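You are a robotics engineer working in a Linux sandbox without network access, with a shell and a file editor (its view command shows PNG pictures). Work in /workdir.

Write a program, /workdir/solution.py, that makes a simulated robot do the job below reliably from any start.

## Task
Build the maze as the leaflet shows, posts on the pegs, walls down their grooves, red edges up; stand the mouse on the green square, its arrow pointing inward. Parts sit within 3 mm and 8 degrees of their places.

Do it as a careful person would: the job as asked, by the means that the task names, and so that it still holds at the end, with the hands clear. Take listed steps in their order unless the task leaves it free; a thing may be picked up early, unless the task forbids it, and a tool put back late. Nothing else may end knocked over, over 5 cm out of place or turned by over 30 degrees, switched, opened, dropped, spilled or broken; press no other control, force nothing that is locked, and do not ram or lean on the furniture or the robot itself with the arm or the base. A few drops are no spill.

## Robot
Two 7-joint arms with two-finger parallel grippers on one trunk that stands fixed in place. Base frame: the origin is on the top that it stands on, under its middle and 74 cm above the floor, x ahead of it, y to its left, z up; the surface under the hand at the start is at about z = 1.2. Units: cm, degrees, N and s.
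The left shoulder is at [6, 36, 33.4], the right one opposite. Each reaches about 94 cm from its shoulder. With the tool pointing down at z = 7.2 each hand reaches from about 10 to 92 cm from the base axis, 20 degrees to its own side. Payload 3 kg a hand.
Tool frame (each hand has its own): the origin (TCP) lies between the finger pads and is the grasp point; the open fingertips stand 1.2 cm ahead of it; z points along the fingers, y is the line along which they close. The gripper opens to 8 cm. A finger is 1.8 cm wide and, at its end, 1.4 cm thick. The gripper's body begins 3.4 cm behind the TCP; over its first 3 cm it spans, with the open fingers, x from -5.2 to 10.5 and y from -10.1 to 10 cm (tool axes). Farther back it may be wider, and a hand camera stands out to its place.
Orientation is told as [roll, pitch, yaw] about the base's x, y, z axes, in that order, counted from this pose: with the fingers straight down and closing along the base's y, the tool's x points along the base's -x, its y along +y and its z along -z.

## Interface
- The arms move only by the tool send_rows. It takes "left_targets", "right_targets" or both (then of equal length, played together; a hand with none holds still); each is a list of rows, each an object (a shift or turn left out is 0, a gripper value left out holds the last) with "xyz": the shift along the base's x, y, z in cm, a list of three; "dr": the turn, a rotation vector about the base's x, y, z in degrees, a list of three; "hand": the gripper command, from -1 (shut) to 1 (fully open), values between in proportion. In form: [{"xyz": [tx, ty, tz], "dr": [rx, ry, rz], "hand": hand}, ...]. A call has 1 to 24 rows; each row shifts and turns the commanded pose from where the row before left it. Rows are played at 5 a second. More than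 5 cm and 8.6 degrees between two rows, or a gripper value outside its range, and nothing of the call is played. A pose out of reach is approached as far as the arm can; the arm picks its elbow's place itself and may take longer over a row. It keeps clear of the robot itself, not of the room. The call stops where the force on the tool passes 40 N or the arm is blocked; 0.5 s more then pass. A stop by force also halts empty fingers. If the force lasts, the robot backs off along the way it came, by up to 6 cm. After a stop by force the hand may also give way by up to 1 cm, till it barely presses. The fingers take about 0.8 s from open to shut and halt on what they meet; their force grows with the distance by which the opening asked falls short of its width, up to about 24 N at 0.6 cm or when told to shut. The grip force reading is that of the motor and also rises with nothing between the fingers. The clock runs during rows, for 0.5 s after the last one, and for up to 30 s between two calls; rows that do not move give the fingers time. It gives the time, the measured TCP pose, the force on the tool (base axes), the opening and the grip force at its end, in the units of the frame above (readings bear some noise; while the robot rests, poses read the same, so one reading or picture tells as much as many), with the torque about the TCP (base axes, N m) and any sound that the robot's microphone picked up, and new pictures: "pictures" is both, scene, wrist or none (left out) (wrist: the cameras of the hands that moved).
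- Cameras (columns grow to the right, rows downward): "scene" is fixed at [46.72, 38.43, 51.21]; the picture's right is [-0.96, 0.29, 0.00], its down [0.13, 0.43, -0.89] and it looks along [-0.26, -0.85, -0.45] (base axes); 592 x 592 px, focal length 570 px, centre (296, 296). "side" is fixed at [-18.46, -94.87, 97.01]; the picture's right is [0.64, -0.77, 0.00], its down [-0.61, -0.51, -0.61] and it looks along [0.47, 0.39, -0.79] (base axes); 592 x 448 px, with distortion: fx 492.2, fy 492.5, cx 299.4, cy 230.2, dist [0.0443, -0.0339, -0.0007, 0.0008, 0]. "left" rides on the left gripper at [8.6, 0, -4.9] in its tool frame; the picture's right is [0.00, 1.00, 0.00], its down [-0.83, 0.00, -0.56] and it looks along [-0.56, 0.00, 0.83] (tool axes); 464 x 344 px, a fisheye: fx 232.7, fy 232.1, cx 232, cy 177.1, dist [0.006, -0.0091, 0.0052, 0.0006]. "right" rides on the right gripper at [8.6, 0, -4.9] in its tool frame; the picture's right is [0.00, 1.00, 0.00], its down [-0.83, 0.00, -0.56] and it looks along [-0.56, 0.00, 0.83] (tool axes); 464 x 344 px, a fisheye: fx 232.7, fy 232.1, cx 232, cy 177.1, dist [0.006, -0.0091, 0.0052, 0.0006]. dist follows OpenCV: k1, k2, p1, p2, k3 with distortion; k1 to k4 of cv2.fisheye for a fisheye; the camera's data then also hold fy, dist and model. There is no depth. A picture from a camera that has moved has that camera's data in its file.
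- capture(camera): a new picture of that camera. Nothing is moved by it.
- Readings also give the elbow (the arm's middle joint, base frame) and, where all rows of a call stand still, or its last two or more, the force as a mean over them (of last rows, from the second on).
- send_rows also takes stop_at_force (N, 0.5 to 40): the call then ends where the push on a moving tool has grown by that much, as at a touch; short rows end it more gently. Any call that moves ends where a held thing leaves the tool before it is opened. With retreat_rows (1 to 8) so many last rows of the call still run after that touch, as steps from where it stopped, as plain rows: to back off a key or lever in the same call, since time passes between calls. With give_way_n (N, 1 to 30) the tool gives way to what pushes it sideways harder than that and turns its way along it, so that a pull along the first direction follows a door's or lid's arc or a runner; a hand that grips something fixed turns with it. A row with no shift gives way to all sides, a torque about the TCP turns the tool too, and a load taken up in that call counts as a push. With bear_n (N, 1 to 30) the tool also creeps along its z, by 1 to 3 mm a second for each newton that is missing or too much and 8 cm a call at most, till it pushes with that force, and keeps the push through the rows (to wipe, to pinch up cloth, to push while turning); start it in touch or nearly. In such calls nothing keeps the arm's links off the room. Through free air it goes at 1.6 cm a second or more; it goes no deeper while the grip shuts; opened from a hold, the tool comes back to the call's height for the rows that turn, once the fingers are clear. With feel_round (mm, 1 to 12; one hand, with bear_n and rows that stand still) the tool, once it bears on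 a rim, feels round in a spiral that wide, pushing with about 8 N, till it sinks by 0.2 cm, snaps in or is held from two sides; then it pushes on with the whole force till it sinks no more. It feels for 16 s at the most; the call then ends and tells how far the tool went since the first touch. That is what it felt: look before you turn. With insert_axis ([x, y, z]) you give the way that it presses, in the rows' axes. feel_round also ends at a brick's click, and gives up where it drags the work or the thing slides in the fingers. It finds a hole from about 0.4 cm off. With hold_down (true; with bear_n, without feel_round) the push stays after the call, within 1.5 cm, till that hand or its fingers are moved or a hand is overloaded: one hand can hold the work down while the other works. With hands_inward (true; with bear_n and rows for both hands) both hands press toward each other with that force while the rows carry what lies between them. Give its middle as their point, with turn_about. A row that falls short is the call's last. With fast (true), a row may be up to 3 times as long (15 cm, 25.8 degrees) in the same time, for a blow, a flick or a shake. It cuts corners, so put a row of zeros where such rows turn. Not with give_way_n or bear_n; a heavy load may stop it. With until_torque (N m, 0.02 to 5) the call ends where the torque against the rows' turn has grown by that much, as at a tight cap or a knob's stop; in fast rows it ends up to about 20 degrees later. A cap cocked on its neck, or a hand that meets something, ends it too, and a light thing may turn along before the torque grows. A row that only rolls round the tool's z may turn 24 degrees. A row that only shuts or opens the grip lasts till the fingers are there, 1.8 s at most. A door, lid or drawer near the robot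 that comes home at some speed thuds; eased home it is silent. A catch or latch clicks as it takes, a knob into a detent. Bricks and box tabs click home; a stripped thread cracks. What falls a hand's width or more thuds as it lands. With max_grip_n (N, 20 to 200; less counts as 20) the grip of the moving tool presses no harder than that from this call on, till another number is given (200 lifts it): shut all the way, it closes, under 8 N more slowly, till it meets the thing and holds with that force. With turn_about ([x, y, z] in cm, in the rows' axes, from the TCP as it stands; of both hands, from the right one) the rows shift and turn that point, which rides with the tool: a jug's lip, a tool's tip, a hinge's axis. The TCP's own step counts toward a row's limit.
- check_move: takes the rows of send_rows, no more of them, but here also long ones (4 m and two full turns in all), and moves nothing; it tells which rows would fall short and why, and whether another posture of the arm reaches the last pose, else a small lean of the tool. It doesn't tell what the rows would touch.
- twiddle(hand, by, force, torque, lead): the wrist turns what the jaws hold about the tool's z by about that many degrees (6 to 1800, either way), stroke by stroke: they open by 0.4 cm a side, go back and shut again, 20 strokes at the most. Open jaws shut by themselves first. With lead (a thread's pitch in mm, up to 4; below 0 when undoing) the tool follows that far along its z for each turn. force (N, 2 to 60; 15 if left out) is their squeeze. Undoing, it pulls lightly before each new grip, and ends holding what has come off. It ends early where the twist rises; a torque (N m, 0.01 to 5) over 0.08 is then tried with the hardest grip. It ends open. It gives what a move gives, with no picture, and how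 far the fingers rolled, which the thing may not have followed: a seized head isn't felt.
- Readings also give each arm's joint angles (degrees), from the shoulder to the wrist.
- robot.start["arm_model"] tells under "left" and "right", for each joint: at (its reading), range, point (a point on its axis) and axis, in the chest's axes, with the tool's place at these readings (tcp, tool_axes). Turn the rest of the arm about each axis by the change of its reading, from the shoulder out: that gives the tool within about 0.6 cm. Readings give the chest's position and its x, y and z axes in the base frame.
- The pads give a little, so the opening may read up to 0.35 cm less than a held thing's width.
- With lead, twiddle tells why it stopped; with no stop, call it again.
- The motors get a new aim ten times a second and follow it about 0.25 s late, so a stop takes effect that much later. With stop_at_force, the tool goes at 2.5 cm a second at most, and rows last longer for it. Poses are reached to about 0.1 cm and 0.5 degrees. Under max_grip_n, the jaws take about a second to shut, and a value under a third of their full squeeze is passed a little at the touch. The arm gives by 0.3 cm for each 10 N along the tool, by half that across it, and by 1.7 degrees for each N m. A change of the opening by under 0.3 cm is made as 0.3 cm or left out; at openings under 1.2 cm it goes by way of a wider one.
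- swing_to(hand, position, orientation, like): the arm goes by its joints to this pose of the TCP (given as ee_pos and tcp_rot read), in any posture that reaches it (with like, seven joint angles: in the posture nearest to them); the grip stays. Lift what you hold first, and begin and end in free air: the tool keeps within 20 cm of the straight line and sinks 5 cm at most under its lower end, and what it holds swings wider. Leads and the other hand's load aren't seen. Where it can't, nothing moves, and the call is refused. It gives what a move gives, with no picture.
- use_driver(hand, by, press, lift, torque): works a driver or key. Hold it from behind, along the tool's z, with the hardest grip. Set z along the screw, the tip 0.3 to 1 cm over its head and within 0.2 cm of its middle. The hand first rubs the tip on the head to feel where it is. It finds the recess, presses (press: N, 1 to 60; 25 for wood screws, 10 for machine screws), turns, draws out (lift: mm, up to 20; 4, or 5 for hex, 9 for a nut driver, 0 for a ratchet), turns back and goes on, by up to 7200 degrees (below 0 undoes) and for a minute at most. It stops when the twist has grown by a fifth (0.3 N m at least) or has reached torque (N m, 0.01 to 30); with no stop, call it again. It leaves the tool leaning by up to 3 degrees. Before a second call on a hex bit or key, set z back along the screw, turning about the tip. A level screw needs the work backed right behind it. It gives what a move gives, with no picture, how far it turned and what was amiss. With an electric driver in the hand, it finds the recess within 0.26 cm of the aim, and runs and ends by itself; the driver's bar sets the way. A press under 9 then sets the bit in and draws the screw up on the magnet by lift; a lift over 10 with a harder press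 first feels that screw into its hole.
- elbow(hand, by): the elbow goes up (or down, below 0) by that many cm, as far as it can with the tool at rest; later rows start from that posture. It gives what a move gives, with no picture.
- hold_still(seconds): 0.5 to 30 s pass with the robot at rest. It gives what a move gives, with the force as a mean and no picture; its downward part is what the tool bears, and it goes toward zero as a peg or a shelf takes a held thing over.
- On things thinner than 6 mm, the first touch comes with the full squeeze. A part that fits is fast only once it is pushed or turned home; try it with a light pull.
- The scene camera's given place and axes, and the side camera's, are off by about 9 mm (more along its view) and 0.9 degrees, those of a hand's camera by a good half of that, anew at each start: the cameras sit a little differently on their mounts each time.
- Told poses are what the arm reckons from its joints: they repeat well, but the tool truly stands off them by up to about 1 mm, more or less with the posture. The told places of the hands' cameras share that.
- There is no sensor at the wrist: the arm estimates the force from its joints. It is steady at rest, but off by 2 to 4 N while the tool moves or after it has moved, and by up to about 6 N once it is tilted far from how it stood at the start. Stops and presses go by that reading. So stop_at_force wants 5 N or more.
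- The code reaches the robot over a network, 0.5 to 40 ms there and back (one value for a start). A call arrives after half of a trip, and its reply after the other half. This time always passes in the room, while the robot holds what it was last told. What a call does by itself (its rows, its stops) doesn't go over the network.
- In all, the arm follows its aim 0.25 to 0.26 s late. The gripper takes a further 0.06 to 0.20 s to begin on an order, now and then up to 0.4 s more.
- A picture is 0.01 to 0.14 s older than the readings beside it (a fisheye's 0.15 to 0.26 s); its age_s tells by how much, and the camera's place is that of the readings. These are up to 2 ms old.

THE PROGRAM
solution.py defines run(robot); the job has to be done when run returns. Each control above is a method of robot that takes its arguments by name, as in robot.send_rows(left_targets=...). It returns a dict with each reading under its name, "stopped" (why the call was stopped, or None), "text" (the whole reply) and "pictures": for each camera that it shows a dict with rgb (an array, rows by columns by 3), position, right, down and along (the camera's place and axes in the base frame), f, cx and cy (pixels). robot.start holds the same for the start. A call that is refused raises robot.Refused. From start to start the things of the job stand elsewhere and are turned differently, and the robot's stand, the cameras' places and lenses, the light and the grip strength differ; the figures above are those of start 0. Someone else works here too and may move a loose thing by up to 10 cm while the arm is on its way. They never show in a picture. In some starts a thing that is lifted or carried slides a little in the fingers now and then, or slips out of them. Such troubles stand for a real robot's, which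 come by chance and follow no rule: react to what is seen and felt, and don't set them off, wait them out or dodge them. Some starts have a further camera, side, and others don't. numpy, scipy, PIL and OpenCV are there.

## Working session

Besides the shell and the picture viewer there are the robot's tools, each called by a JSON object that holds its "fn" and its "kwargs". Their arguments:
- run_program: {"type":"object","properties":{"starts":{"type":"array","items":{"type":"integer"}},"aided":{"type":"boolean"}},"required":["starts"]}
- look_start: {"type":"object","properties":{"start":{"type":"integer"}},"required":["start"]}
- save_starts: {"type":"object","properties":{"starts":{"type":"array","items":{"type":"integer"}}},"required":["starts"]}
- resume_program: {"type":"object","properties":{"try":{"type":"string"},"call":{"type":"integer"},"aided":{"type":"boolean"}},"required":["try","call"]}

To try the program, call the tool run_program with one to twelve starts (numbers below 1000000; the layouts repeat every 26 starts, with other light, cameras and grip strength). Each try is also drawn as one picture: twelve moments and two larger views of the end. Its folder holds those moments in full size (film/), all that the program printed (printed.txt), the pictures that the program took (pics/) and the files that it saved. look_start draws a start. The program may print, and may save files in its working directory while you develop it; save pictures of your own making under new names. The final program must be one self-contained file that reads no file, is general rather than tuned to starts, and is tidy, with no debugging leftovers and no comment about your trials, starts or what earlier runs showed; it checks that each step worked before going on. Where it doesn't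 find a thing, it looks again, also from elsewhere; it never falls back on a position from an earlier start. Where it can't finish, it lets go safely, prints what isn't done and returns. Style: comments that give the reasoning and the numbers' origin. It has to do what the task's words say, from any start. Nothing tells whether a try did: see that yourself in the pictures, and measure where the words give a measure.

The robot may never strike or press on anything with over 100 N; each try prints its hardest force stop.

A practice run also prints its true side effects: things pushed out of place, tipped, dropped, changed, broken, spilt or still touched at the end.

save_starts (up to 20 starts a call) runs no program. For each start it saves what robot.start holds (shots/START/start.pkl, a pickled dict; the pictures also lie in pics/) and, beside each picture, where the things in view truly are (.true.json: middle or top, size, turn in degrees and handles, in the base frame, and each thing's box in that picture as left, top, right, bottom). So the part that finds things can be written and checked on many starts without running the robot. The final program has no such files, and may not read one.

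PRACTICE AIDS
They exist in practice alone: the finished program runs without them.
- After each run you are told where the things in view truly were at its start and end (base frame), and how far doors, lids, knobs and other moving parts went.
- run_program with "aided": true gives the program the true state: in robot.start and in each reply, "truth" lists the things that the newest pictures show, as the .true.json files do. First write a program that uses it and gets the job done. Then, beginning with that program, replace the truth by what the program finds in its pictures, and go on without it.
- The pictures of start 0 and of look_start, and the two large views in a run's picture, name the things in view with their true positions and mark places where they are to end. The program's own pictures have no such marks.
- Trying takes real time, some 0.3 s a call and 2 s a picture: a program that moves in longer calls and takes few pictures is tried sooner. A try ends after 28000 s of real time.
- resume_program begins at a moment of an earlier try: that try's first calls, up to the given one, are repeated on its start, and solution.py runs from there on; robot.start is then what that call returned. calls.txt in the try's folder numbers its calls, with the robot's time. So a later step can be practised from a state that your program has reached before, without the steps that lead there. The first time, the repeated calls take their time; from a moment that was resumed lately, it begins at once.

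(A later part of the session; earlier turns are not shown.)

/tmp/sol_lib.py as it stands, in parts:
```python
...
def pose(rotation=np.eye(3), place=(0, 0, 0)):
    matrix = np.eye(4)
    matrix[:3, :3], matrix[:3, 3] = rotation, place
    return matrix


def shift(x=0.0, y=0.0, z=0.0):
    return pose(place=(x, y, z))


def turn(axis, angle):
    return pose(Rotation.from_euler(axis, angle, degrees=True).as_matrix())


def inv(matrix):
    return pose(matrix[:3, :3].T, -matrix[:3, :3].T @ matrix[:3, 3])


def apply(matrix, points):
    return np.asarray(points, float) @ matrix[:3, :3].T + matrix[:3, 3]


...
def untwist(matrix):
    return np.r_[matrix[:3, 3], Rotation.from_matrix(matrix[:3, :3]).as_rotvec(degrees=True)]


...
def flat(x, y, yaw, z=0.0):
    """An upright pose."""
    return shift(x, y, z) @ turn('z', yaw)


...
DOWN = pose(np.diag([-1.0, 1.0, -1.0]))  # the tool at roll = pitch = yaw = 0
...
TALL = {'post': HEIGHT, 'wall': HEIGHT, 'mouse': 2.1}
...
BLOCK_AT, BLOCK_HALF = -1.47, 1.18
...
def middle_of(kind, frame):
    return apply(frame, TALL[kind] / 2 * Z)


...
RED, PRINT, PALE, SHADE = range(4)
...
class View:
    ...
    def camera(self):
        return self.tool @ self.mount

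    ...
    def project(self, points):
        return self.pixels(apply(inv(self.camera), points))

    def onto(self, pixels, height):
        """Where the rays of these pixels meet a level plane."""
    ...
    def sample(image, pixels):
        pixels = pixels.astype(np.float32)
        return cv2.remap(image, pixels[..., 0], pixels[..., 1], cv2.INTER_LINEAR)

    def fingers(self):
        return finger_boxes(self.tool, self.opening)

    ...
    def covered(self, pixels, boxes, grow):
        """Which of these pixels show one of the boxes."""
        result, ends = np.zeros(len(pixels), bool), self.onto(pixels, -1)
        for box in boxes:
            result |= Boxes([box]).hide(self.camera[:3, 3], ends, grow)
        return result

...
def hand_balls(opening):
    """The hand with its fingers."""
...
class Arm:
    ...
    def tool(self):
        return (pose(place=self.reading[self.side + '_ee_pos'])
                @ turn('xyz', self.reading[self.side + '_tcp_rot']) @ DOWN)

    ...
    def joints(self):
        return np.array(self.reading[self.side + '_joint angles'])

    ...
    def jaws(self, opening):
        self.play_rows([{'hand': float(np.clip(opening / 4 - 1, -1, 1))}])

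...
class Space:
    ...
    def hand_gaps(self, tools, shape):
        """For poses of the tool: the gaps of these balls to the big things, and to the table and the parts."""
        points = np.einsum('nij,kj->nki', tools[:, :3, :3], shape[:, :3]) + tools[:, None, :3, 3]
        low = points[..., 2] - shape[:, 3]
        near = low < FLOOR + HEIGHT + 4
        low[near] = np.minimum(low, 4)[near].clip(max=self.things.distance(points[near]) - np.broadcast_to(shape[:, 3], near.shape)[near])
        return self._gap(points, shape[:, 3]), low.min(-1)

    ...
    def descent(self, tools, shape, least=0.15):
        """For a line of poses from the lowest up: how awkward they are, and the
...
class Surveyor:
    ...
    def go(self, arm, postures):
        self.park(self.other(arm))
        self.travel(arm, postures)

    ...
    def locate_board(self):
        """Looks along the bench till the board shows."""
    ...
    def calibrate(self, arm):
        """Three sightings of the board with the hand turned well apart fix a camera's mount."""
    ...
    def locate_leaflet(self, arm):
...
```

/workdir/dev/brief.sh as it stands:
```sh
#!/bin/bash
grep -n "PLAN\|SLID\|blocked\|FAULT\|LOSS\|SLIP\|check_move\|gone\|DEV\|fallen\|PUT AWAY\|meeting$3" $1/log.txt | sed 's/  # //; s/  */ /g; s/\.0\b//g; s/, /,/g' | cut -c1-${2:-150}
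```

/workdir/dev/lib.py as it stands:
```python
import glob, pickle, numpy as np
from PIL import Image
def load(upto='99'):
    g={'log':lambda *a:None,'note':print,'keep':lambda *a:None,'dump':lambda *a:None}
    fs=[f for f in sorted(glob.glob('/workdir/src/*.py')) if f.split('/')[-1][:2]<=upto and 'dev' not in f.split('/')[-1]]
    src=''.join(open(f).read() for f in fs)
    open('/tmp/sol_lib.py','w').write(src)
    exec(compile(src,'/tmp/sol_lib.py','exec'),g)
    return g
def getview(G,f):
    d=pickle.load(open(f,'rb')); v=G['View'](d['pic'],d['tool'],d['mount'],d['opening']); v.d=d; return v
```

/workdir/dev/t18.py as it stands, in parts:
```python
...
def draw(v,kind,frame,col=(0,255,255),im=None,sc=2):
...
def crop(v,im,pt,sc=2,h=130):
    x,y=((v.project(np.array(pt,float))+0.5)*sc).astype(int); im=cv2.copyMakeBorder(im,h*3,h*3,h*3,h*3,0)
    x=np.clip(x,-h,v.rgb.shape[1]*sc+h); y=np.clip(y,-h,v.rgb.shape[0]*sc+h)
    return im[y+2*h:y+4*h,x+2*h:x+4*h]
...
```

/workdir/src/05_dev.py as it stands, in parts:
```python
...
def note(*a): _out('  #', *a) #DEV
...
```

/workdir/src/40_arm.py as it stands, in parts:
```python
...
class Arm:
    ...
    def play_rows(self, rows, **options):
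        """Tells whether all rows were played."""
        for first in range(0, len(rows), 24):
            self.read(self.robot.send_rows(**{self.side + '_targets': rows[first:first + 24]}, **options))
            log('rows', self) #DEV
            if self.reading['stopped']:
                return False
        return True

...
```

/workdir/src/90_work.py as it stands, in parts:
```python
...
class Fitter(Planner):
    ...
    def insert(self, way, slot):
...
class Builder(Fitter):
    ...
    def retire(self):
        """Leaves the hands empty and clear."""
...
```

View /tmp/a.png

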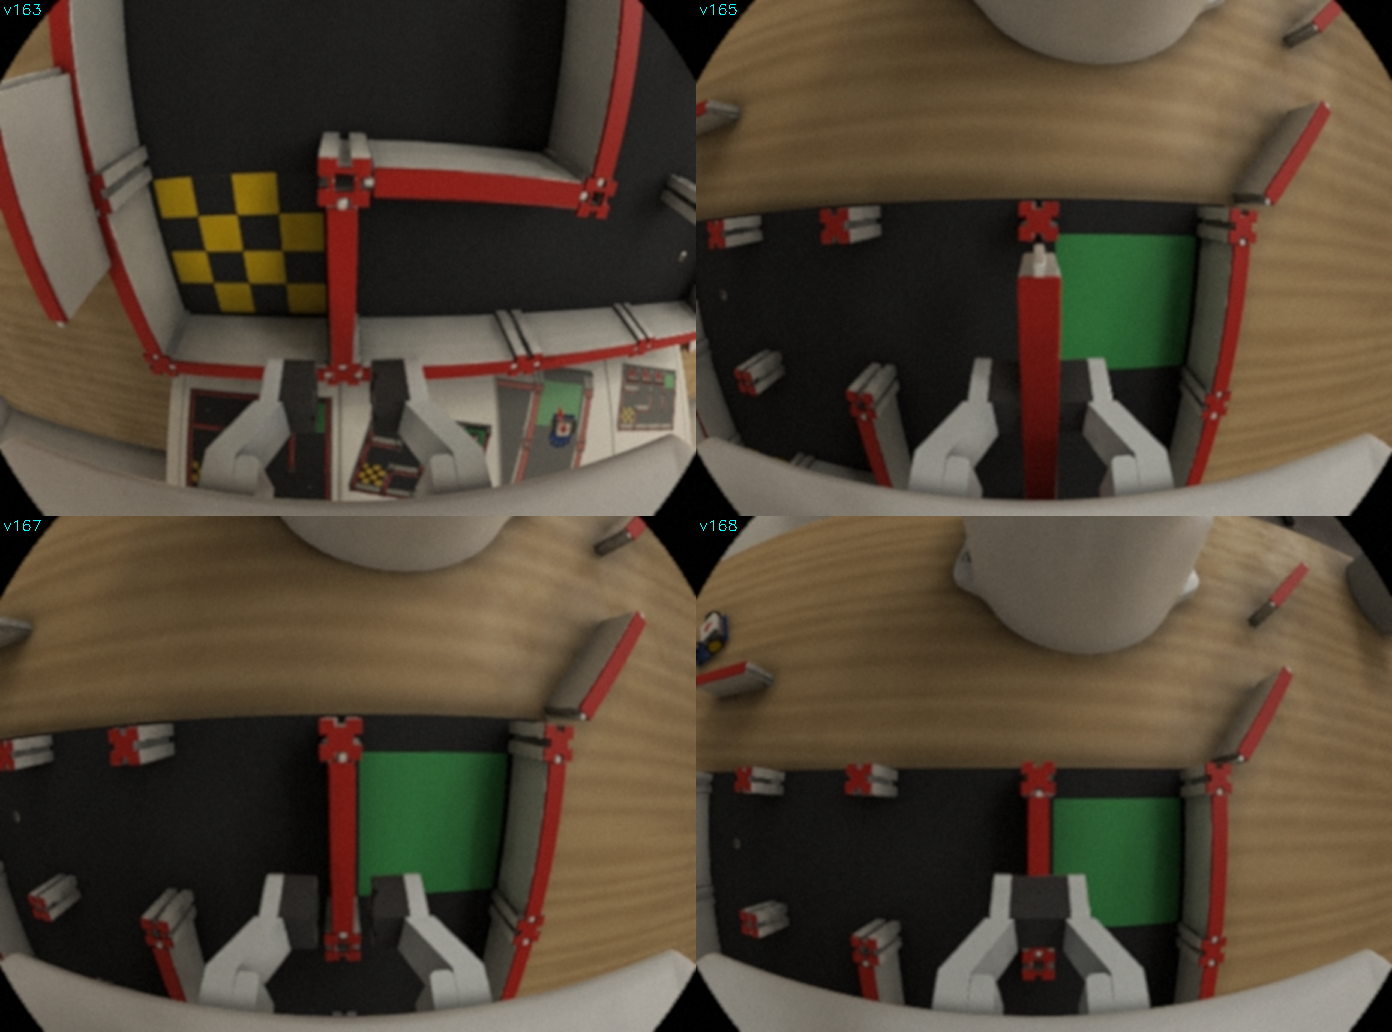

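```bash
cd /workdir && export OMP_NUM_THREADS=1; for n in 212 218 234 406 628; do sed -n "$((n-9)),$((n+1))p" runs/020_start26/log.txt | grep -v " rows \| swing" | cut -c1-130; echo --; done; grep -n "  # new" runs/020_start26/log.txt | cut -c1-80
```

```text
  # DEV DROP post [ 40.8 -45.6  10.5]
  # LOSS a post slipped out of the fingers [ 36.3 -45.4   8.6  -0.   -0.1  -0.1]
  # view v021 cpu 14
  #   seen wall [ 48.08 -73.06  -0.  ] 55.5 0.85
  #   seen wall [ 17.54 -24.35  -0.  ] 141.0 0.94
  # gone wall [17.8 -8.3  1.8]
--
  # view v021 cpu 14
  #   seen wall [ 48.08 -73.06  -0.  ] 55.5 0.85
  #   seen wall [ 17.54 -24.35  -0.  ] 141.0 0.94
  # gone wall [17.8 -8.3  1.8]
  # view v022 cpu 15
  #   seen post [ 30.47 -25.42  -0.  ] 32.3 1.0
  #   seen post [ 50.41 -21.86  -0.  ] 39.8 0.88
  #   seen wall [ 34.79 -14.79  -0.  ] 139.7 1.0
  # gone wall [30.5 -7.7  1.8]
--
  # view v025 cpu 17
  # view v026 cpu 17
  # fallen post [ 42.72 -44.12   2.  ] [ 0.  1. -0.] area 5.6 shares [0.45, 0.68, 0.31, 0.43]
  # view v027 cpu 19
  #   seen post [ 50.36 -21.91  -0.  ] 39.8 0.96
  #   seen post [ 30.42 -25.47  -0.  ] 32.7 1.0
  # gone wall [ 17.5 -24.3   1.8]
--
  # view v048 cpu 54
  # sight board 0.68 [ 0.014  0.058  0.013 -0.062  0.123 -0.097]
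  # result ('post', (1, 2)) [-0.03  0.01  0.07 -0.3  -0.4   0.05] 1.0
  # PLAN ('post', (2, 2)) right post [ 20.9 -73.5   1.8] ([0.0, 0.0, 2.8], [0.0, 1.0, 0.0], 0, 0, 0) 0.48 direct short 0.0
  # view v049 cpu 55
  #   seen wall [ 31.63 -79.25  -0.  ] 74.9 0.6
  #   seen post [ 20.76 -73.45  -0.  ] 103.4 1.0
  # gone mouse [  7.3 -73.4   1.1]
  # again [ 0.   -0.   -0.   -0.    0.    0.02] 1.0
--
 -0.147 -0.602] [ 0.   0.5 -1.2 -1.4  0.  -0.5]
  #   seen mouse [  7.39 -73.28   0.  ] -58.8 0.92
  #   seen wall [ 17.46 -24.55   0.  ] 141.4 0.76
  #   seen wall [ 13.34 -65.23  -0.  ] 90.0 1.0
  # view v080 cpu 78
  #   seen mouse [  7.29 -73.25   0.  ] -60.2 0.85
  # view v081 cpu 79
  # gone wall [ 13.4 -65.2   1.8]
--
40:  # new mouse [  7.5 -73.3   0. ] -59
41:  # new wall [ 18.7 -88.1  -0. ] 117
42:  # new wall [ 13.4 -65.2  -0. ] 90
43:  # new post [ 20.9 -73.5   0. ] 103
44:  # new wall [ 31.7 -79.3  -0. ] 75
45:  # new post [ 46.3 -94.4   0. ] 107
58:  # new post [ 30.5 -25.5   0. ] 33
59:  # new wall [ 17.6 -24.4  -0. ] 141
60:  # new post [ 50.5 -22.    0. ] 128
61:  # new wall [  6.3 -18.9  -0. ] 134
62:  # new post [ 54.3 -19.    0. ] 125
63:  # new wall [ 34.8 -14.9  -0. ] 140
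64:  # new wall [17.8 -8.3 -0. ] 176
101:  # new wall [30.5 -7.7  0. ] 168
122:  # new wall [ 48.1 -73.1  -0. ] 57
123:  # new post [ 51.6 -79.9   0. ] 70
266:  # new wall [30.5 -7.7 -0. ] 167
267:  # new wall [17.8 -8.3 -0. ] 176
273:  # new wall [ 17.6 -24.4  -0. ] 141
439:  # new mouse [  7.4 -73.2   0. ] -59
672:  # new wall [ 13.3 -65.2  -0. ] 90
911:  # new wall [ 38.1 -74.9   0. ] 180
968:  # new wall [ 43.6 -66.6   1.2] 180
1246:  # new wall [ 43.1 -74.    0. ] 177
1257:  # new post [ 32.2 -37.    1.2] 76
```

```bash
cd /workdir && export OMP_NUM_THREADS=1; cat > /tmp/g.py <<'E'
import sys; sys.path.insert(0,'dev')
from t18 import *
ims=[]
for n,kind,fr in ((21,'wall',flat(17.8,-8.3,176)),(22,'wall',flat(30.5,-7.7,168)),(27,'wall',flat(17.55,-24.35,141)),(49,'mouse',flat(7.3,-73.4,-59)),(81,'wall',flat(13.4,-65.2,90))):
    v=getview(G,f'runs/020_start26/v{n:03d}.pkl')
    im=draw(v,kind,fr); c=crop(v,im,middle_of(kind,fr),h=100)
    red=cv2.resize(np.dstack([np.clip(v.channels[RED]*5,0,255).astype(np.uint8)]*3),None,fx=2,fy=2)
    ims.append(np.vstack([c,crop(v,red,middle_of(kind,fr),h=100)]))
    marks=apply(fr,[(BLOCK_AT*(kind=='mouse'),y,TALL[kind]) for y in (-.3,0,.3)])
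    print(n,v.project(marks).round(1).tolist(),v.sample(v.channels[RED],v.project(marks)[None]).round(),v.camera[:3,3].round(1))
Image.fromarray(np.hstack(ims)).save('/tmp/a.png')
E
python /tmp/g.py
```

```text
21 [[428.1, 306.8], [428.0, 305.7], [427.9, 304.6]] [[-0.  0.  1.]] [ 36.4 -45.4  30. ]
22 [[386.0, 333.4], [387.1, 331.2], [388.2, 329.0]] [[ 1.  1. -1.]] [ 47.3 -24.4  21. ]
27 [[440.1, 300.0], [441.6, 298.7], [443.1, 297.4]] [[-0.  2. -1.]] [ 47.3 -24.4  21. ]
49 [[379.7, 215.4], [377.0, 216.3], [374.3, 217.2]] [[16. 22. 18.]] [ 22.9 -82.   14.9]
81 [[18.7, 298.3], [17.8, 298.9], [16.9, 299.4]] [[0. 1. 0.]] [ 44.  -65.4  21. ]
```

View /tmp/a.png

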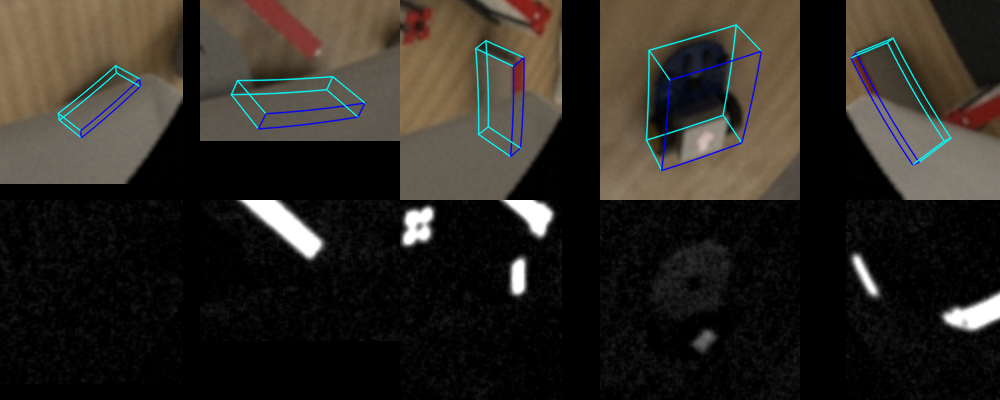

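```bash
cd /workdir && export OMP_NUM_THREADS=1; cat > /tmp/g.py <<'E'
import sys; sys.path.insert(0,'dev')
from t18 import *
ims=[]
for f in ('020_start26/v021','020_start26/v081','020_start28/v010','020_start43/v030'):
    v=getview(G,f'runs/{f}.pkl'); print(v.d['side'])
    px=np.argwhere(np.ones(v.lit.shape))[:,::-1]
    to=v.onto(px,-1)
    m=v.covered(px,v.fingers()+[(v.tool,(-2.3,-10.1,-11),(2.3,10.1,-3.4))],0.12).reshape(v.lit.shape).astype(np.uint8)
    im=v.rgb.copy(); e=cv2.morphologyEx(m,cv2.MORPH_GRADIENT,np.ones((2,2)))>0; im[e]=(0,255,255)
    ims.append(cv2.resize(im[150:],None,fx=1.5,fy=1.5))
Image.fromarray(np.vstack([np.hstack(ims[:2]),np.hstack(ims[2:])])).save('/tmp/a.png')
E
python /tmp/g.py
```

```text
right
right
right
right
```

View /tmp/a.png

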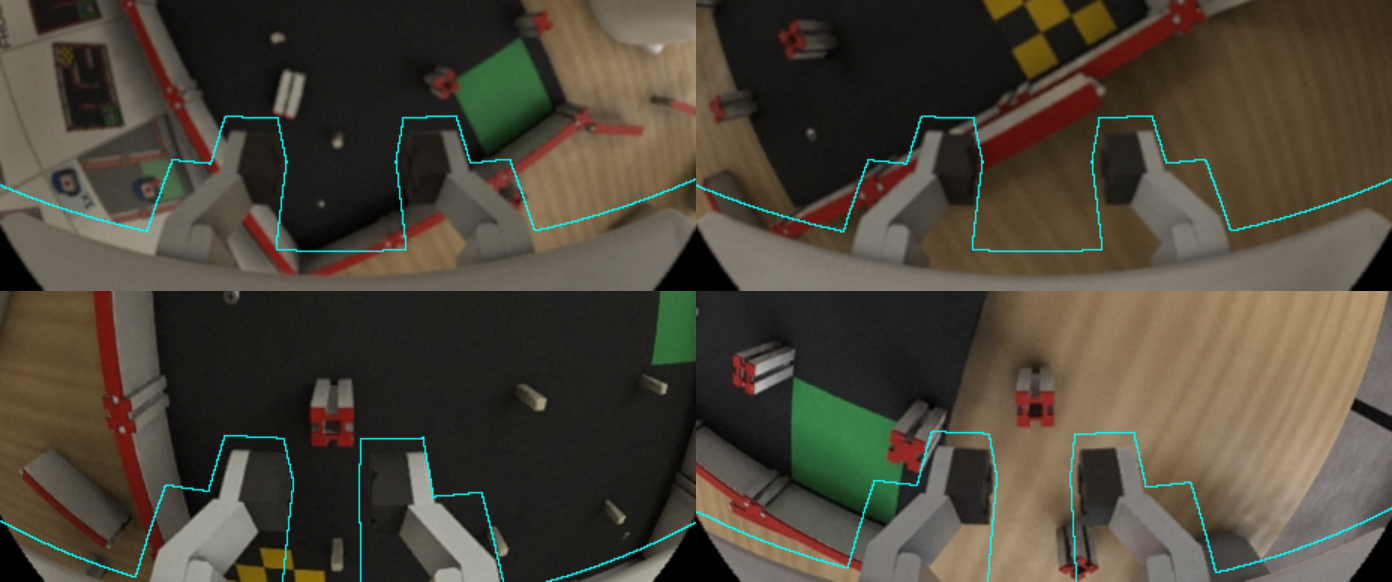

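```bash
cd /workdir && export OMP_NUM_THREADS=1; cat dev/t20.py; python dev/t20.py runs/020_start*/log.txt 2>&1 | cut -c1-220 | head -50; grep -h "check_move" runs/020_start42/log.txt | head -3 | cut -c1-600
```

```text
import sys,re; sys.path.insert(0,'dev')
from dry import *
names=['edge']*22+['end']*4+['body']*14+['back']*4+['cam','stalk']+['wrist']*4+['finger']*48
def report(P,arm,q,op=3.5):
    T,M=arm.links(np.array(q,float)); sh=hand_balls(op); pts=apply(T[0],sh[:,:3]); out=[]
    for nm,(mid,rad,top) in [('mast',(np.zeros(2),*MAST_FOOT))]+[(a.side[0]+n,(a.shoulder[:2],*s)) for a in P.arms for n,s in (('foot',BASE_FOOT),('neck',BASE_NECK))]:
        for P_,R_,N_ in ((pts,sh[:,3],names),(M[0,:10],Arm.LINK_RADII[:10],['L%d'%i for i in range(10)])):
            ac,ov=norm(P_[:,:2]-mid)-rad,P_[:,2]-top
            g=np.where(ov>0,np.hypot(np.maximum(ac,0),ov),ac)-R_-2; k=g.argmin(); out.append((round(g[k],1),nm,N_[k],P_[k].round(1).tolist(),sh[k,:3].round(1).tolist() if N_ is names else ''))
    return sorted(out)[:2]
P=setup(16); seen=set()
for f in sys.argv[1:]:
    for l in open(f):
        m=re.search(r'check_move: (\w+) hand.*short by ([\d.]+) cm.*(\[-?[\d., -]+\]) (\[.*\])',l)
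        if m:
            q=eval(m.group(3)); arm=P.arms[m.group(1)=='left']; key=tuple((np.array(q)/8).round())
            if key in seen: continue
            seen.add(key)
            print(m.group(1)[0],m.group(2),'own' if 'robot\'s body' in l else l[40:90],'NOPOST' if 'no clear posture' in l else '',[int(x) for x in q],str(report(P,arm,q)[0]).replace('np.float64',''))
l 0.7 own NOPOST [30, 41, 51, 120, -44, 37, -26] ((1.2), 'rfoot', 'back', [11.2, -25.8, 14.8], [-5.1, 1.2, -4.7])
l 0.4 own NOPOST [32, 41, 50, 121, -44, 34, -27] ((0.5), 'rfoot', 'back', [9.1, -25.7, 14.5], [-5.1, 1.2, -4.7])
l 0.8 own NOPOST [27, 43, 56, 121, -48, 36, -23] ((1.0), 'rfoot', 'back', [8.8, -26.1, 16.4], [-5.1, 1.2, -4.7])
l 0.5 own NOPOST [24, 48, 58, 120, -51, 39, -22] ((0.8), 'rfoot', 'back', [9.8, -25.7, 14.8], [-5.1, 1.2, -4.7])
l 6.2 own NOPOST [22, 53, 62, 120, -60, 43, -19] ((0.7), 'rfoot', 'back', [7.9, -25.2, 14.3], [-5.1, 1.2, -4.7])
l 6.3 own NOPOST [22, 52, 61, 120, -58, 42, -20] ((0.8), 'rfoot', 'back', [8.8, -25.3, 14.2], [-5.1, 1.2, -4.7])
r 5.2 own NOPOST [88, 5, -29, 164, -165, -21, 3] ((0.7), 'rfoot', 'back', [8.7, -25.4, 14.7], [-5.1, 1.2, -4.7])
r 0.8 own NOPOST [49, 22, 29, 128, 15, 41, 53] ((2.1), 'lfoot', 'edge', [10.4, 25.0, 16.1], [1.9, 9.7, -3.8])
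r 0.8 own NOPOST [58, 23, 25, 129, 20, 39, 54] ((0.4), 'lfoot', 'end', [9.9, 25.7, 14.7], [-1.9, 9.7, -6.0])
r 6.2 own NOPOST [66, 23, 18, 129, 25, 40, 50] ((0.4), 'lfoot', 'end', [8.7, 25.2, 13.6], [-1.9, 9.7, -6.0])
l 0.2 own NOPOST [84, 44, -73, 162, 39, 86, -33] ((0.5), 'lfoot', 'finger', [16.3, 38.5, 9.7], [0.7, 2.0, 1.0])
l 0.5 own NOPOST [68, 10, -18, 163, -15, 71, -9] ((0.8), 'lfoot', 'finger', [15.1, 30.0, 9.8], [0.7, -3.0, 1.0])
l 0.7 own NOPOST [23, 4, 33, 167, -23, 70, 0] ((0.5), 'lfoot', 'finger', [14.3, 29.5, 10.1], [0.7, -3.0, 1.0])
l 0.7 own NOPOST [137, -46, -92, 163, -51, 94, 23] ((3.4), 'lfoot', 'finger', [15.4, 26.4, 11.6], [0.7, -3.0, 1.0])
l 0.7 own NOPOST [143, -52, -103, 163, -55, 100, 30] ((0.0), 'lfoot', 'finger', [13.7, 29.4, 9.8], [0.7, -3.0, 1.0])
r 0.8 own NOPOST [40, 41, 31, 108, 72, 37, 39] ((5.8), 'lfoot', 'finger', [19.5, 27.6, 11.4], [0.7, -3.0, 1.0])
r 0.7 own NOPOST [35, 50, 43, 107, 66, 27, 46] ((0.9), 'lfoot', 'finger', [14.8, 29.4, 9.3], [0.7, -3.0, 1.0])
r 1.1 own NOPOST [30, 54, 50, 105, 61, 23, 49] ((0.7), 'lfoot', 'finger', [15.8, 31.5, 11.5], [0.7, -3.0, 1.0])
r 0.9 own NOPOST [24, 57, 55, 105, 62, 25, 52] ((1.9), 'lfoot', 'finger', [17.2, 31.8, 13.9], [0.7, -3.0, 1.0])
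r 1.5 own NOPOST [18, 72, 70, 110, 68, -6, 36] ((0.6), 'lfoot', 'finger', [15.1, 30.2, 9.9], [0.7, -3.0, 1.0])
r 0.5 own NOPOST [17, 72, 72, 109, 77, -3, 31] ((-0.3), 'lfoot', 'finger', [14.3, 30.8, 12.4], [0.7, -3.0, 1.0])
r 0.4 own NOPOST [16, 73, 71, 113, 61, -6, 43] ((0.5), 'lfoot', 'finger', [14.6, 29.7, 10.4], [0.7, -3.0, 1.0])
l 0.7 own NOPOST [-23, 6, 42, 163, -10, 70, 1] ((2.9), 'lfoot', 'finger', [17.7, 30.4, 10.0], [0.7, -3.0, 1.0])
l 0.4 own NOPOST [-26, 9, 48, 165, -12, 70, 5] ((0.6), 'lfoot', 'finger', [15.0, 30.2, 9.5], [0.7, -3.0, 1.0])
l 0.6 own NOPOST [-62, -26, 102, 163, 23, 74, -25] ((3.0), 'lfoot', 'finger', [16.7, 28.4, 10.2], [0.7, -2.0, 1.0])
l 0.8 own NOPOST [-64, -33, 108, 164, 29, 77, -30] ((0.3), 'lfoot', 'finger', [14.4, 29.8, 9.5], [0.7, -2.0, 1.0])
l 1.8 own NOPOST [-55, 14, 76, 164, -17, 76, 11] ((1.2), 'lfoot', 'finger', [15.3, 29.7, 11.3], [0.7, -3.0, 1.0])
l 0.3 own NOPOST [-53, 14, 75, 164, -18, 76, 11] ((1.0), 'lfoot', 'finger', [15.3, 29.9, 11.2], [0.7, -3.0, 1.0])
l 0.8 own NOPOST [-46, 33, 72, 161, -36, 84, 24] ((1.2), 'lfoot', 'finger', [14.9, 29.1, 10.0], [0.7, -3.0, 1.0])
l 1.0 own NOPOST [-47, 38, 76, 162, -43, 87, 27] ((1.2), 'lfoot', 'finger', [15.0, 29.2, 9.8], [0.7, -3.0, 1.0])
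l 0.5 own NOPOST [-48, 38, 75, 162, -42, 86, 27] ((1.0), 'lfoot', 'finger', [14.8, 29.1, 9.6], [0.7, -3.0, 1.0])
l 1.0 own NOPOST [-66, -4, 109, 166, -6, 70, -6] ((1.1), 'lfoot', 'finger', [14.5, 28.7, 10.8], [0.7, -3.0, 1.0])
r 0.7 own NOPOST [56, 32, 18, 113, 147, 30, -2] ((2.8), 'lfoot', 'edge', [13.5, 25.4, 15.3], [1.9, -9.7, -3.8])
r 0.9 own NOPOST [62, 35, 17, 113, 155, 26, -1] ((0.4), 'lfoot', 'finger', [14.3, 29.5, 9.5], [0.7, -3.0, 1.0])
r 0.6 own NOPOST [56, 34, 19, 113, 159, 25, -5] ((2.1), 'lfoot', 'edge', [12.2, 25.3, 13.4], [1.9, -9.7, -3.8])
r 0.5 own NOPOST [68, 33, 8, 114, 153, 30, 6] ((1.3), 'lfoot', 'edge', [10.9, 25.4, 13.3], [1.9, -9.7, -3.8])
r 0.5 own NOPOST [76, 33, 3, 114, 154, 29, 9] ((0.3), 'lfoot', 'finger', [14.4, 29.8, 10.0], [0.7, -3.0, 1.0])
r 0.9 own NOPOST [71, 39, -3, 101, 97, 57, 35] ((2.1), 'lfoot', 'finger', [17.6, 32.7, 14.8], [0.7, -3.0, 1.0])
r 0.9 own NOPOST [66, 42, 4, 100, 86, 55, 40] ((0.8), 'lfoot', 'finger', [15.7, 31.1, 11.3], [0.7, -3.0, 1.0])
r 9.0 own NOPOST [15, 79, 66, 103, -20, 23, 103] ((1.2), 'lfoot', 'finger', [16.5, 31.8, 10.6], [0.7, -3.0, 1.0])
r 0.4 own NOPOST [25, 63, 54, 100, 29, 35, 72] ((0.8), 'lfoot', 'finger', [15.5, 30.6, 11.1], [0.7, -3.0, 1.0])
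l 2.6 own NOPOST [-54, 22, 86, 169, -40, 72, 3] ((0.3), 'lfoot', 'finger', [15.0, 30.9, 9.4], [0.7, -3.0, 1.0])
l 0.4 own NOPOST [-57, 7, 96, 171, -27, 64, -8] ((-0.1), 'lfoot', 'finger', [14.8, 31.3, 9.4], [0.7, -3.0, 1.0])
l 1.0 own NOPOST [-53, 37, 86, 166, -48, 85, 12] ((1.3), 'lfoot', 'finger', [15.5, 29.7, 10.5], [0.7, -3.0, 1.0])
l 0.9 own NOPOST [-63, 26, 102, 171, -44, 75, 5] ((0.7), 'lfoot', 'edge', [9.6, 25.9, 15.4], [1.9, -9.7, -3.8])
l 2.0 own NOPOST [-69, 31, 105, 172, -43, 79, 6] ((0.1), 'lfoot', 'finger', [14.3, 30.1, 11.8], [0.7, -3.0, 1.0])
l 3.4 own NOPOST [-74, 34, 107, 172, -44, 83, 4] ((0.0), 'lfoot', 'finger', [14.8, 31.1, 12.7], [0.7, -3.0, 1.0])
r 0.8 own NOPOST [24, 59, 62, 116, 50, -15, 70] ((2.7), 'lfoot', 'edge', [12.1, 24.5, 14.0], [1.9, -9.7, -3.8])
r 0.7 own NOPOST [25, 64, 64, 118, 45, -21, 82] ((0.4), 'lfoot', 'finger', [14.1, 29.4, 8.9], [0.7, -3.0, 1.0])
r 0.4 own NOPOST [24, 63, 66, 116, 49, -19, 84] ((0.4), 'lfoot', 'finger', [15.1, 30.8, 11.5], [0.7, -3.0, 1.0])
  # check_move: right hand would fall short: row 1 (row 1: the arm would meet the robot's body; short by 0.8 cm and 0.0 degrees; no clear posture reaches the last pose from here; it does with the tool turned by [7.0, 12.0, -4.0] degrees about the base axes) [49.0, 22.0, 29.0, 128.0, 15.0, 41.0, 53.0] [ 6.6 15.3  9.3]
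  # check_move: right hand would fall short: row 1 (row 1: the arm would meet the robot's body; short by 0.8 cm and 1.0 degrees; no clear posture reaches the last pose from here; it does with the tool turned by [7.0, 12.0, -4.0] degrees about the base axes) [58.0, 23.0, 25.0, 129.0, 20.0, 39.0, 54.0] [ 6.6 15.3  9.3]
  # check_move: right hand would fall short: row 1 (row 1: the arm would meet the robot's body; short by 6.2 cm and 0.0 degrees; no clear posture reaches the last pose from here; it does with the tool turned by [7.0, 12.0, -4.0] degrees about the base axes) [66.0, 23.0, 18.0, 129.0, 25.0, 40.0, 50.0] [ 6.6 15.3  2.8]
```

```bash
cd /workdir && ls dev/ && cat dev/dry.py && bash dev/brief.sh runs/020_start42 140 | tail -90 | head -60
```

```text
base.py
brief.sh
build.py
cam.py
col.py
dry.py
feas.py
geo.py
geo2.py
geo3.py
hard.py
kin.py
leaf.py
lib.py
montage.py
o1.py
o2.py
o3.py
o4.py
show.py
src_v1
t1.py
t10.py
t11.py
t12.py
t13.py
t14.py
t15.py
t16.py
t17.py
t18.py
t19.py
t2.py
t20.py
t3.py
t4.py
t5.py
t6.py
t7.py
t8.py
t9.py
truth.py
x1.py
x2.py
x3.py
x4.py
x5.py
x6.py
x7.py
import sys; sys.path.insert(0,'dev')
from feas import *
LEAF={}
try: LEAF=eval(open('dev/leaf.txt').read())
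except Exception: pass
def setup(i):
    P=world(i); room=P.room
    last=[P.arms[0]]; P.last=last; P.handicap=lambda arm: 0.3*(arm is not last[0])
    for arm in P.arms: arm.reading=dict(arm.reading); arm.reading[arm.side+'_joint angles']=list(room.parked(arm))
    if i in LEAF: room.leaflet=room.board@flat(*LEAF[i])
    else:
        ys=[(inv(room.board)@p.frame)[1,3] for p in room.loose if (inv(room.board)@p.frame)[0,3]>17]
        room.leaflet=room.board@shift(18,min([0]+[y-25 for y in ys if y>0])+max([0]+[y+25 for y in ys if y<0]))
    return P
if __name__=='__main__':
  for i in map(int,sys.argv[1:]):
    P=setup(i); room=P.room; t0=time.time(); n=0
    try:
      for step in LEAFLET:
        for slot in P.order(step):
            for k in range(5):
                c=next((m for m in P.moves(slot) if m.part),None)
                if c is None: raise Failed('none')
                n+=1; arm=P.last[0]=c.fetch.arm
                room.loose.remove(c.part); to=None
                if not c.bring:
                    arm.held=Held(c.grip,c.grip.width); to=P.staging(arm,np.eye(4),slot); arm.held=None
                    room.loose.append(Loose(c.part.kind,to.frame))
                if c.cost>5.5 or not c.bring or slot[0]=="mouse" and c.cost>1.6: print(i,slot,arm.side,c.part.kind,c.part.frame[:2,3].round(1),c.grip.name,'%.1f'%c.cost,'direct short %.1f'%c.bring.short if c.bring else 'relay %s'%to.frame[:2,3].round(),flush=True)
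                if c.bring: room.built.append(slot); break
            else: raise Failed('loop')
    except Failed as e: print(i,slot,'FAILED',e,[(p.kind,p.frame[:2,3].round(1)) for p in room.loose if p.kind==slot[0]])
    print(i,'carries',n,'cpu %.0f'%(time.time()-t0),flush=True)
1593:check_move: right hand would fall short: row 1 (row 1: the arm would meet the robot's body; short by 6.1 cm and 0 degrees; no clear pos
1594:FAULT the wall cannot be taken as planned
1595:PLAN ('wall',(2,0),(3,0)) left wall [16.3 33.3 1.8] ([4.4,0,3],[0,1,0],60,-7,10) 9.26 relay
1607:check_move: left hand would fall short: row 1 (row 1: the arm would meet the robot's body; short by 0.4 cm and 1 degrees; no clear post
1615:check_move: left hand would fall short: row 1 (row 1: the arm would meet the robot's body; short by 0.4 cm and 1 degrees; no clear post
1624:check_move: left hand would fall short: row 1 (row 1: the arm would meet the robot's body; short by 0.4 cm and 0 degrees; no clear post
1633:check_move: left hand would fall short: row 1 (row 1: the arm would meet the robot's body; short by 0.4 cm and 1 degrees; no clear post
1642:check_move: left hand would fall short: row 1 (row 1: the arm would meet the robot's body; short by 0.4 cm and 1 degrees; no clear post
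1650:check_move: left hand would fall short: row 1 (row 1: the arm would meet the robot's body; short by 0.4 cm and 1 degrees; no clear post
1651:FAULT no clear way for the left arm
1652:PLAN ('wall',(2,0),(3,0)) left wall [16.3 33.3 1.8] ([3.9,0,3],[0,1,0],60,0,4) 10.13 relay
1661:check_move: left hand would fall short: row 1 (row 1: the arm would meet the robot's body; short by 0.4 cm and 1 degrees; no clear post
1670:check_move: left hand would fall short: row 1 (row 1: the arm would meet the robot's body; short by 1.2 cm and 2 degrees; no clear post
1679:check_move: left hand would fall short: row 1 (row 1: the arm would meet the robot's body; short by 0.8 cm and 2 degrees; no clear post
1688:check_move: left hand would fall short: row 1 (row 1: the arm would meet the robot's body; short by 0.9 cm and 2 degrees; no clear post
1696:check_move: left hand would fall short: row 1 (row 1: the arm would meet the robot's body; short by 0.4 cm and 1 degrees; no clear post
1703:check_move: left hand would fall short: row 1 (row 1: the arm would meet the robot's body; short by 0.3 cm and 1 degrees; no clear post
1704:FAULT no clear way for the left arm
1705:PLAN ('wall',(2,0),(3,0)) right wall [16.3 33.3 1.8] ([3.9,0,3],[0,1,0],60,0,10) 10.33 relay
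1717:check_move: right hand would fall short: row 1 (row 1: the arm would meet the robot's body; short by 1.1 cm and 1 degrees; no clear pos
1726:check_move: right hand would fall short: row 1 (row 1: the arm would meet the robot's body; short by 1 cm and 2 degrees; no clear postu
1735:check_move: right hand would fall short: row 1 (row 1: the arm would meet the robot's body; short by 0.9 cm and 1 degrees; no clear pos
1742:check_move: right hand would fall short: row 1 (row 1: the arm would meet the robot's body; short by 0.9 cm and 1 degrees; no clear pos
1748:check_move: right hand would fall short: row 1 (row 1: the arm would meet the robot's body; short by 0.9 cm and 1 degrees; no clear pos
1758:check_move: right hand would fall short: row 1 (row 1: the arm would meet the robot's body; short by 0.9 cm and 4 degrees; no clear pos
1759:FAULT no clear way for the right arm
1760:PLAN ('wall',(2,0),(3,0)) right wall [16.3 33.3 1.8] ([4.4,0,3],[0,1,0],60,0,58) 10.01 relay
1771:FAULT the fingers did not close on the wall
1773:PLAN ('wall',(2,0),(3,0)) right wall [16.4 33.2 1.8] ([3,0,3],[0,1,0],60,-9,58) 10.94 relay
1783:FAULT the fingers did not close on the wall
1785:PLAN ('wall',(2,0),(3,0)) left wall [16.4 33.2 1.8] ([3,0,3],[0,1,0],60,-10,56) 11.09 relay
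1798:FAULT the fingers did not close on the wall
1800:PLAN ('wall',(2,0),(3,0)) left wall [16.4 33.3 1.8] ([1.8,0,3],[0,1,0],60,0,58) 10.2 relay
1813:check_move: left hand would fall short: row 1 (row 1: the arm would meet the robot's body; short by 0.3 cm and 3 degrees; no clear post
1836:check_move: left hand would fall short: row 1 (row 1: the arm would meet the robot's body; short by 0.3 cm and 3 degrees; no clear post
1849:check_move: left hand would fall short: row 1 (row 1: the arm would meet the robot's body; short by 3.3 cm and 0 degrees; another postu
1850:FAULT the wall cannot be taken as planned
1851:PLAN ('wall',(2,0),(3,0)) right wall [16.5 33.4 1.8] ([-3.9,0,2.8],[0,1,0],-26,0,58) 7.73 relay
1860:FAULT the wall cannot be taken as planned
1861:PLAN ('wall',(2,0),(3,0)) right wall [16.4 33.3 1.8] ([-4.4,0,2.8],[0,1,0],-26,6,49) 10.1 relay
1867:check_move: right hand would fall short: row 1 (row 1: the arm would meet the robot's body; short by 3 cm and 0 degrees; no clear postu
1868:FAULT the wall cannot be taken as planned
1869:PLAN ('wall',(2,0),(3,0)) right wall [16.4 33.3 1.8] ([1.8,0,3],[0,1,0],60,0,58) 10.52 relay
1887:FAULT the fingers did not close on the wall
1889:PLAN ('wall',(2,0),(3,0)) right wall [16.6 33.2 1.8] ([3.9,0,2.8],[0,1,0],24,-25,16) 7.8 relay
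1899:check_move: right hand would fall short: row 1 (row 1: the arm would meet the robot's body; short by 0.3 cm and 3 degrees; no clear pos
1908:check_move: right hand would fall short: row 1 (row 1: the arm would meet the robot's body; short by 0.4 cm and 4 degrees; no clear pos
1917:check_move: right hand would fall short: row 1 (row 1: the arm would meet the robot's body; short by 0.5 cm and 1 degrees; no clear pos
1934:FAULT the fingers did not close on the wall
1936:PLAN ('wall',(2,0),(3,0)) right wall [16.6 33.3 1.8] ([-3.9,0,2.8],[0,1,0],-26,-21,49) 9.01 relay
1943:check_move: right hand would fall short: row 1 (row 1: the arm would meet the robot's body; short by 3.2 cm and 0 degrees; no clear pos
1944:FAULT the wall cannot be taken as planned
1945:PLAN ('wall',(2,0),(3,0)) left wall [16.6 33.3 1.8] ([3.9,0,2.8],[0,1,0],24,-25,16) 9.65 relay
1973:check_move: left hand would fall short: row 1 (row 1: the arm would meet the robot's body; short by 0.4 cm and 2 degrees; another postu
1988:check_move: left hand would fall short: row 1 (row 1: the arm would meet the robot's body; short by 1 cm and 2 degrees; no clear postur
2006:check_move: left hand would fall short: row 1 (row 1: the arm would meet the robot's body; short by 2.7 cm and 5 degrees; another postu
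2011:check_move: left hand would fall short: row 1 (row 1: the arm would meet the robot's body; short by 0.8 cm and 2 degrees; another postu
2012:FAULT no clear way for the left arm
2013:PLAN ('wall',(2,0),(3,0)) left wall [16.6 33.3 1.8] ([3.9,0,2.8],[0,1,0],36,-16,9) 10.42 relay
2019:check_move: left hand would fall short: row 1 (row 1: the arm would meet the robot's body; short by 0.3 cm and 1 degrees; another postu
```

```bash
cd /workdir && grep -l check_move dev/x*.py; cat dev/x5.py | head -60; ls runs | tr '\n' ' '; cat dev/build.py; cat dev/feas.py | head -40
```

```text
dev/x2.py
dev/x3.py


def resting(kind, rotation):
    points = apply(rotation, CLOUD[kind]); low, high = points.min(0), points.max(0)
    return shift(-(low[0] + high[0]) / 2, -(low[1] + high[1]) / 2, -low[2]) @ rotation

def run(robot):
    B = Builder(robot); room = B.room
    arm = B.locate_board(); B.calibrate(arm); B.locate_leaflet(arm); B.survey()
    done = []
    for trial in range(2):
        grip = upright_grip('wall', 3.6, 48)
        best = Carry()
        for arm, part in itertools.product(B.arms, [p for p in room.loose if p.kind == 'wall' and p.frame[2, 2] > 0.9]):
            f = B.way_to_part(B.space(arm), part, grip)
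            if f.cost + B.handicap(arm) < best.cost: best = Carry(f.cost + B.handicap(arm), arm, part, grip, f)
        arm = best.arm
        lie = max((resting('wall', turn('y', a)) for a in (90, -90)), key=lambda l: (l @ grip.holding)[2, 3])
        note('tool in lie', untwist(lie @ grip.holding @ DOWN).round(1))
        sp = B.space(arm, [best.part])
        way = min((Way(sp, s @ turn('z', y) @ lie, grip.holding, 1.7) for s in B.spots([best.part])[:12] for y in range(0, 360, 45)), key=lambda w: w.cost)
        note('plan', arm.side, best.cost, way.cost, way.frame[:3, 3])
        B.fetch(best)
        B.go(arm, way.postures)
        tool = way.frame @ grip.holding
        arm.move(shift(z=1.0) @ tool, 1.0); arm.settle(shift(z=0.6) @ tool)
        B.lower(arm, tool, -0.3, 5)
        note('set down', untwist(inv(tool) @ arm.tool).round(3))
        arm.held = None
        arm.jaws(1.7); arm.look(); arm.jaws(3); arm.read(robot.hold_still(seconds=2)); arm.look()
        arm.rise(arm.tool[2, 3] + 6); arm.read(robot.hold_still(seconds=5)); arm.look()
        room.loose.append(Loose('wall', way.frame))
    # topple a wall and drag it
    part = max([p for p in room.loose if p.kind == 'wall' and p.frame[2, 2] > 0.9], key=lambda p: Boxes(room.things([p]) + room.blockers(arm)).distance(p.frame[:3, 3] + Z))
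    c = B.pick([part]); c = B.relay(c, ('wall',)*1 + ((2,2),(3,2))); B.fetch(c); B.set_down(c.arm, c.bring)
    arm, fr = c.arm, c.bring.frame
    arm.jaws(0)
    t0 = fr @ shift(0, -2.5, 4.4) @ c.grip.holding @ shift(*(-(inv(pose(c.grip.holding[:3,:3])) @ c.grip.holding)[:3, 3]))
    t0 = pose(arm.tool[:3, :3], apply(fr, (0, -2.5, 4.2)))
    arm.move(shift(z=4) @ t0); arm.move(t0); arm.move(pose(t0[:3, :3], apply(fr, (0, 0.8, 4.2))), 0.5, stop_at_force=15)
    arm.rise(10); arm.look()
    t1 = pose(t0[:3, :3], apply(fr, (0, 2.4, 2.2)))
    arm.move(shift(z=5) @ t1); arm.move(shift(z=0.7) @ t1); B.lower(arm, t1, -0.6, 6); arm.look()
    t2 = shift(3, 2, 0) @ arm.tool
    arm.move(t2, 0.4, bear_n=7, insert_axis=[0, 0, -1]); note(arm.reading['text'][:400]); arm.look()
    t3 = pose(turn('z', 30)[:3, :3] @ arm.tool[:3, :3], arm.tool[:3, 3])
    arm.move(t3, 0.6, bear_n=7, insert_axis=[0, 0, -1]); note(arm.reading['text'][:400]); arm.look()
    arm.rise(10); arm.look()
    note('dragged from', untwist(fr).round(1))
    # hand to hand
    R, L = B.arms
    for a in B.arms: a.rise(15)
    for tiltA, tiltB, up in ((0, 60, 45), (45, 48, 45), (0, 36, 45)):
        W = shift(36, 0, 28) @ turn('z', -90) @ turn('x', up)
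        gB = shift(3.6, 0, 2.8) @ turn('y', tiltB) @ DOWN
        opts = []
        for sx, sy in itertools.product((0, 180), (90, -90)):
            for W in [shift(36, 0, 28) @ turn('z', -90 + yz) @ turn('x', a) @ turn('y', py) for a in range(-180, 180, 30) for yz in (-30, 0, 30) for py in (-30, 0, 30)]:
                gA = shift(-3.0, 0, 1.8) @ turn('x', sy) @ turn('z', 180) @ turn('y', tiltA) @ DOWN
                qa, ca = B.space(L).postures(W @ gA)
002_start1 004_start0 005_start0 006_start0 007_start21 007_start4 007_start6 008_start0 008_start12 008_start21 008_start25 008_start6 008_start9 009_start12 009_start21 009_start4 009_start6 010_start6 011_start6 012_start19 013_start12 013_start21 013_start3 013_start4 014_start21 015_start6 016_start3 017_start9 018_start9 019_start9 020_start26 020_start28 020_start42 020_start43 import glob,sys
final='final' in sys.argv
extra=[a for a in sys.argv[1:] if a.endswith('.py')]
src=''.join(open(f).read() for f in sorted(glob.glob('/workdir/src/*.py'))+extra)
if final: src=''.join(l for l in src.splitlines(True) if not l.rstrip().endswith('#DEV'))
compile(src,'solution.py','exec')
open('/workdir/solution.py','w').write(src); print(len(src.splitlines()),'lines')
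import sys; sys.path.insert(0,'dev')
from lib import *; from truth import *
import time
G=load('80'); globals().update(G)
class Rb:
    def hold_still(self,seconds): return self.start
    def capture(self,camera): return self.start
def world(i):
    r=Rb(); r.start=pickle.load(open(f'shots/{i}/start.pkl','rb'))
    P=Planner(r); room=P.room
    room.board=flat(36.45,YC[i]+0.4,0); room.leaflet=room.board@shift(18,1)
    room.loose=[Loose(k,flat(x,y,a+(90 if k=='mouse' else 0))) for k,x,y,a in things(i)]
    return P
def G2(kind,level):
    out=[]
    tilts=[(0,12,24,-10),(0,12,24,36,48,60,-10,-22),(0,20,40,55,-15,-25)][level]
    offs=[0] if kind!='wall' else [(0,1.8,-1.8),(0,1.8,-1.8,3,-3,3.9,-3.9),(0,3.3,-3.3)][level]
    mis=[(0,0)] if level<2 else [(r,y) for r in (0,15,-15,26,-26) for y in (0,20,-20,40,-40,60,-60)]
    for t in tilts:
        for o in offs:
            for r,y in mis:
                out.append((abs(t)/40+abs(o)/4+abs(r)/15+abs(y)/20,(t,o,r,y),shift(o,0,2.8+max(t-40,0)/100 if kind!='mouse' else 2.35)@turn('z',y)@turn('x',r)@turn('y',t)@DOWN))
    return sorted(out,key=lambda g:g[0])
WID={'post':1.6,'wall':1.0,'mouse':2.6}
def best(P,kind,frame,level,without,lifts=(0,3,6.5),op=1.0):
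    b=(np.inf,)
    for arm in P.arms:
        if norm(frame[:2,3]-arm.shoulder[:2])>100: continue
        sp=P.space(arm,without)
        for c,name,g in G2(kind,level):
            if c>b[0]: break
            for fl in {'post':(0,90,180,270),'wall':(0,180),'mouse':(0,90,180,270)}[kind]:
                shape=np.vstack([HAND,finger_balls((4.6 if kind=='mouse' and fl in (0,180) else WID[kind])+op+(abs(name[3])/20+abs(name[2])/20))])
                t=frame@(shift(-1.47) if kind=='mouse' else np.eye(4))@turn('z',fl)@g
                cc,Q=sp.descent([shift(z=h)@t for h in lifts],shape)
                if cc+c<b[0]: b=(round(float(cc+c),2),arm.side,name,fl,Q[0].round().astype(int).tolist())
    return b
if __name__=='__main__':
    t0=time.time()
    for i in map(int,sys.argv[1:]):
```

```bash
cd /workdir && cat > dev/x8.py <<'E'


def run(robot):
    import re, time
    B = Builder(robot); room = B.room
    arm = B.locate_board(); B.calibrate(arm); B.locate_leaflet(arm)
    right, left = B.arms
    dice = np.random.default_rng(int(abs(room.board[1, 3]) * 1000))
    base = left.shoulder[:2]
    out = open('probe.txt', 'w'); t0 = time.time(); count = 0
    for trial in range(400):
        if time.time() - t0 > 1500 or count >= 70: break
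        arm = right if count < 45 else left
        space = B.space(arm)
        az = np.radians(dice.uniform(-125, 60)); outward = np.array([np.cos(az), np.sin(az), 0])
        opening = float(dice.choice([0, 2, 4, 7.5]))
        rot = turn('z', dice.uniform(0, 360)) @ turn('x', dice.choice([0, dice.uniform(-26, 26)])) @ turn('y', dice.choice([0, 12, 24, 36, 48, 60, 60, -15, -26])) @ DOWN
        shape = hand_balls(opening)
        def boundary(rot, z):
            rs = np.arange(30, 5, -0.1)
            tools = np.array([pose(rot[:3, :3], np.r_[base, z] + r * outward) for r in rs])
            big, _ = space.hand_gaps(tools, shape)
            return rs[np.argmax(big < 0)] if (big < 0).any() and big[0] > 0 else None
        r0 = boundary(rot, 14)
        if r0 is None: continue
        start = pose(rot[:3, :3], np.r_[base, 14] + (r0 + 5) * outward)
        cost, postures = space.descent([shift(z=-10) @ start, shift(z=-5) @ start, start], shape, -5)
        if cost > 4.5: continue
        try:
            arm.jaws(opening); B.go(arm, postures)
        except Failed as e:
            note('skip', e); continue
        count += 1
        for z in (2, 4, 6, 8, 10, 12, 14, 17, 20):
            r0 = boundary(rot, z)
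            if r0 is None: continue
            first = pose(rot[:3, :3], np.r_[base, z] + (r0 + 3.4) * outward)
            rows = [{'xyz': (first[:3, 3] - arm.tool[:3, 3]).tolist(), 'dr': untwist(first @ inv(arm.tool))[3:].tolist()}] + [{'xyz': (-0.25 * outward).tolist()}] * 23
            text = robot.check_move(**{arm.side + '_targets': rows})['text']
            print(repr((arm.side, opening, rot[:3, :3].round(5).tolist(), float(az), z, float(r0), arm.joints.tolist(), text[:420])), file=out, flush=True)
    B.retire()
E
python dev/build.py dev/x8.py
```

```text
2150 lines
```

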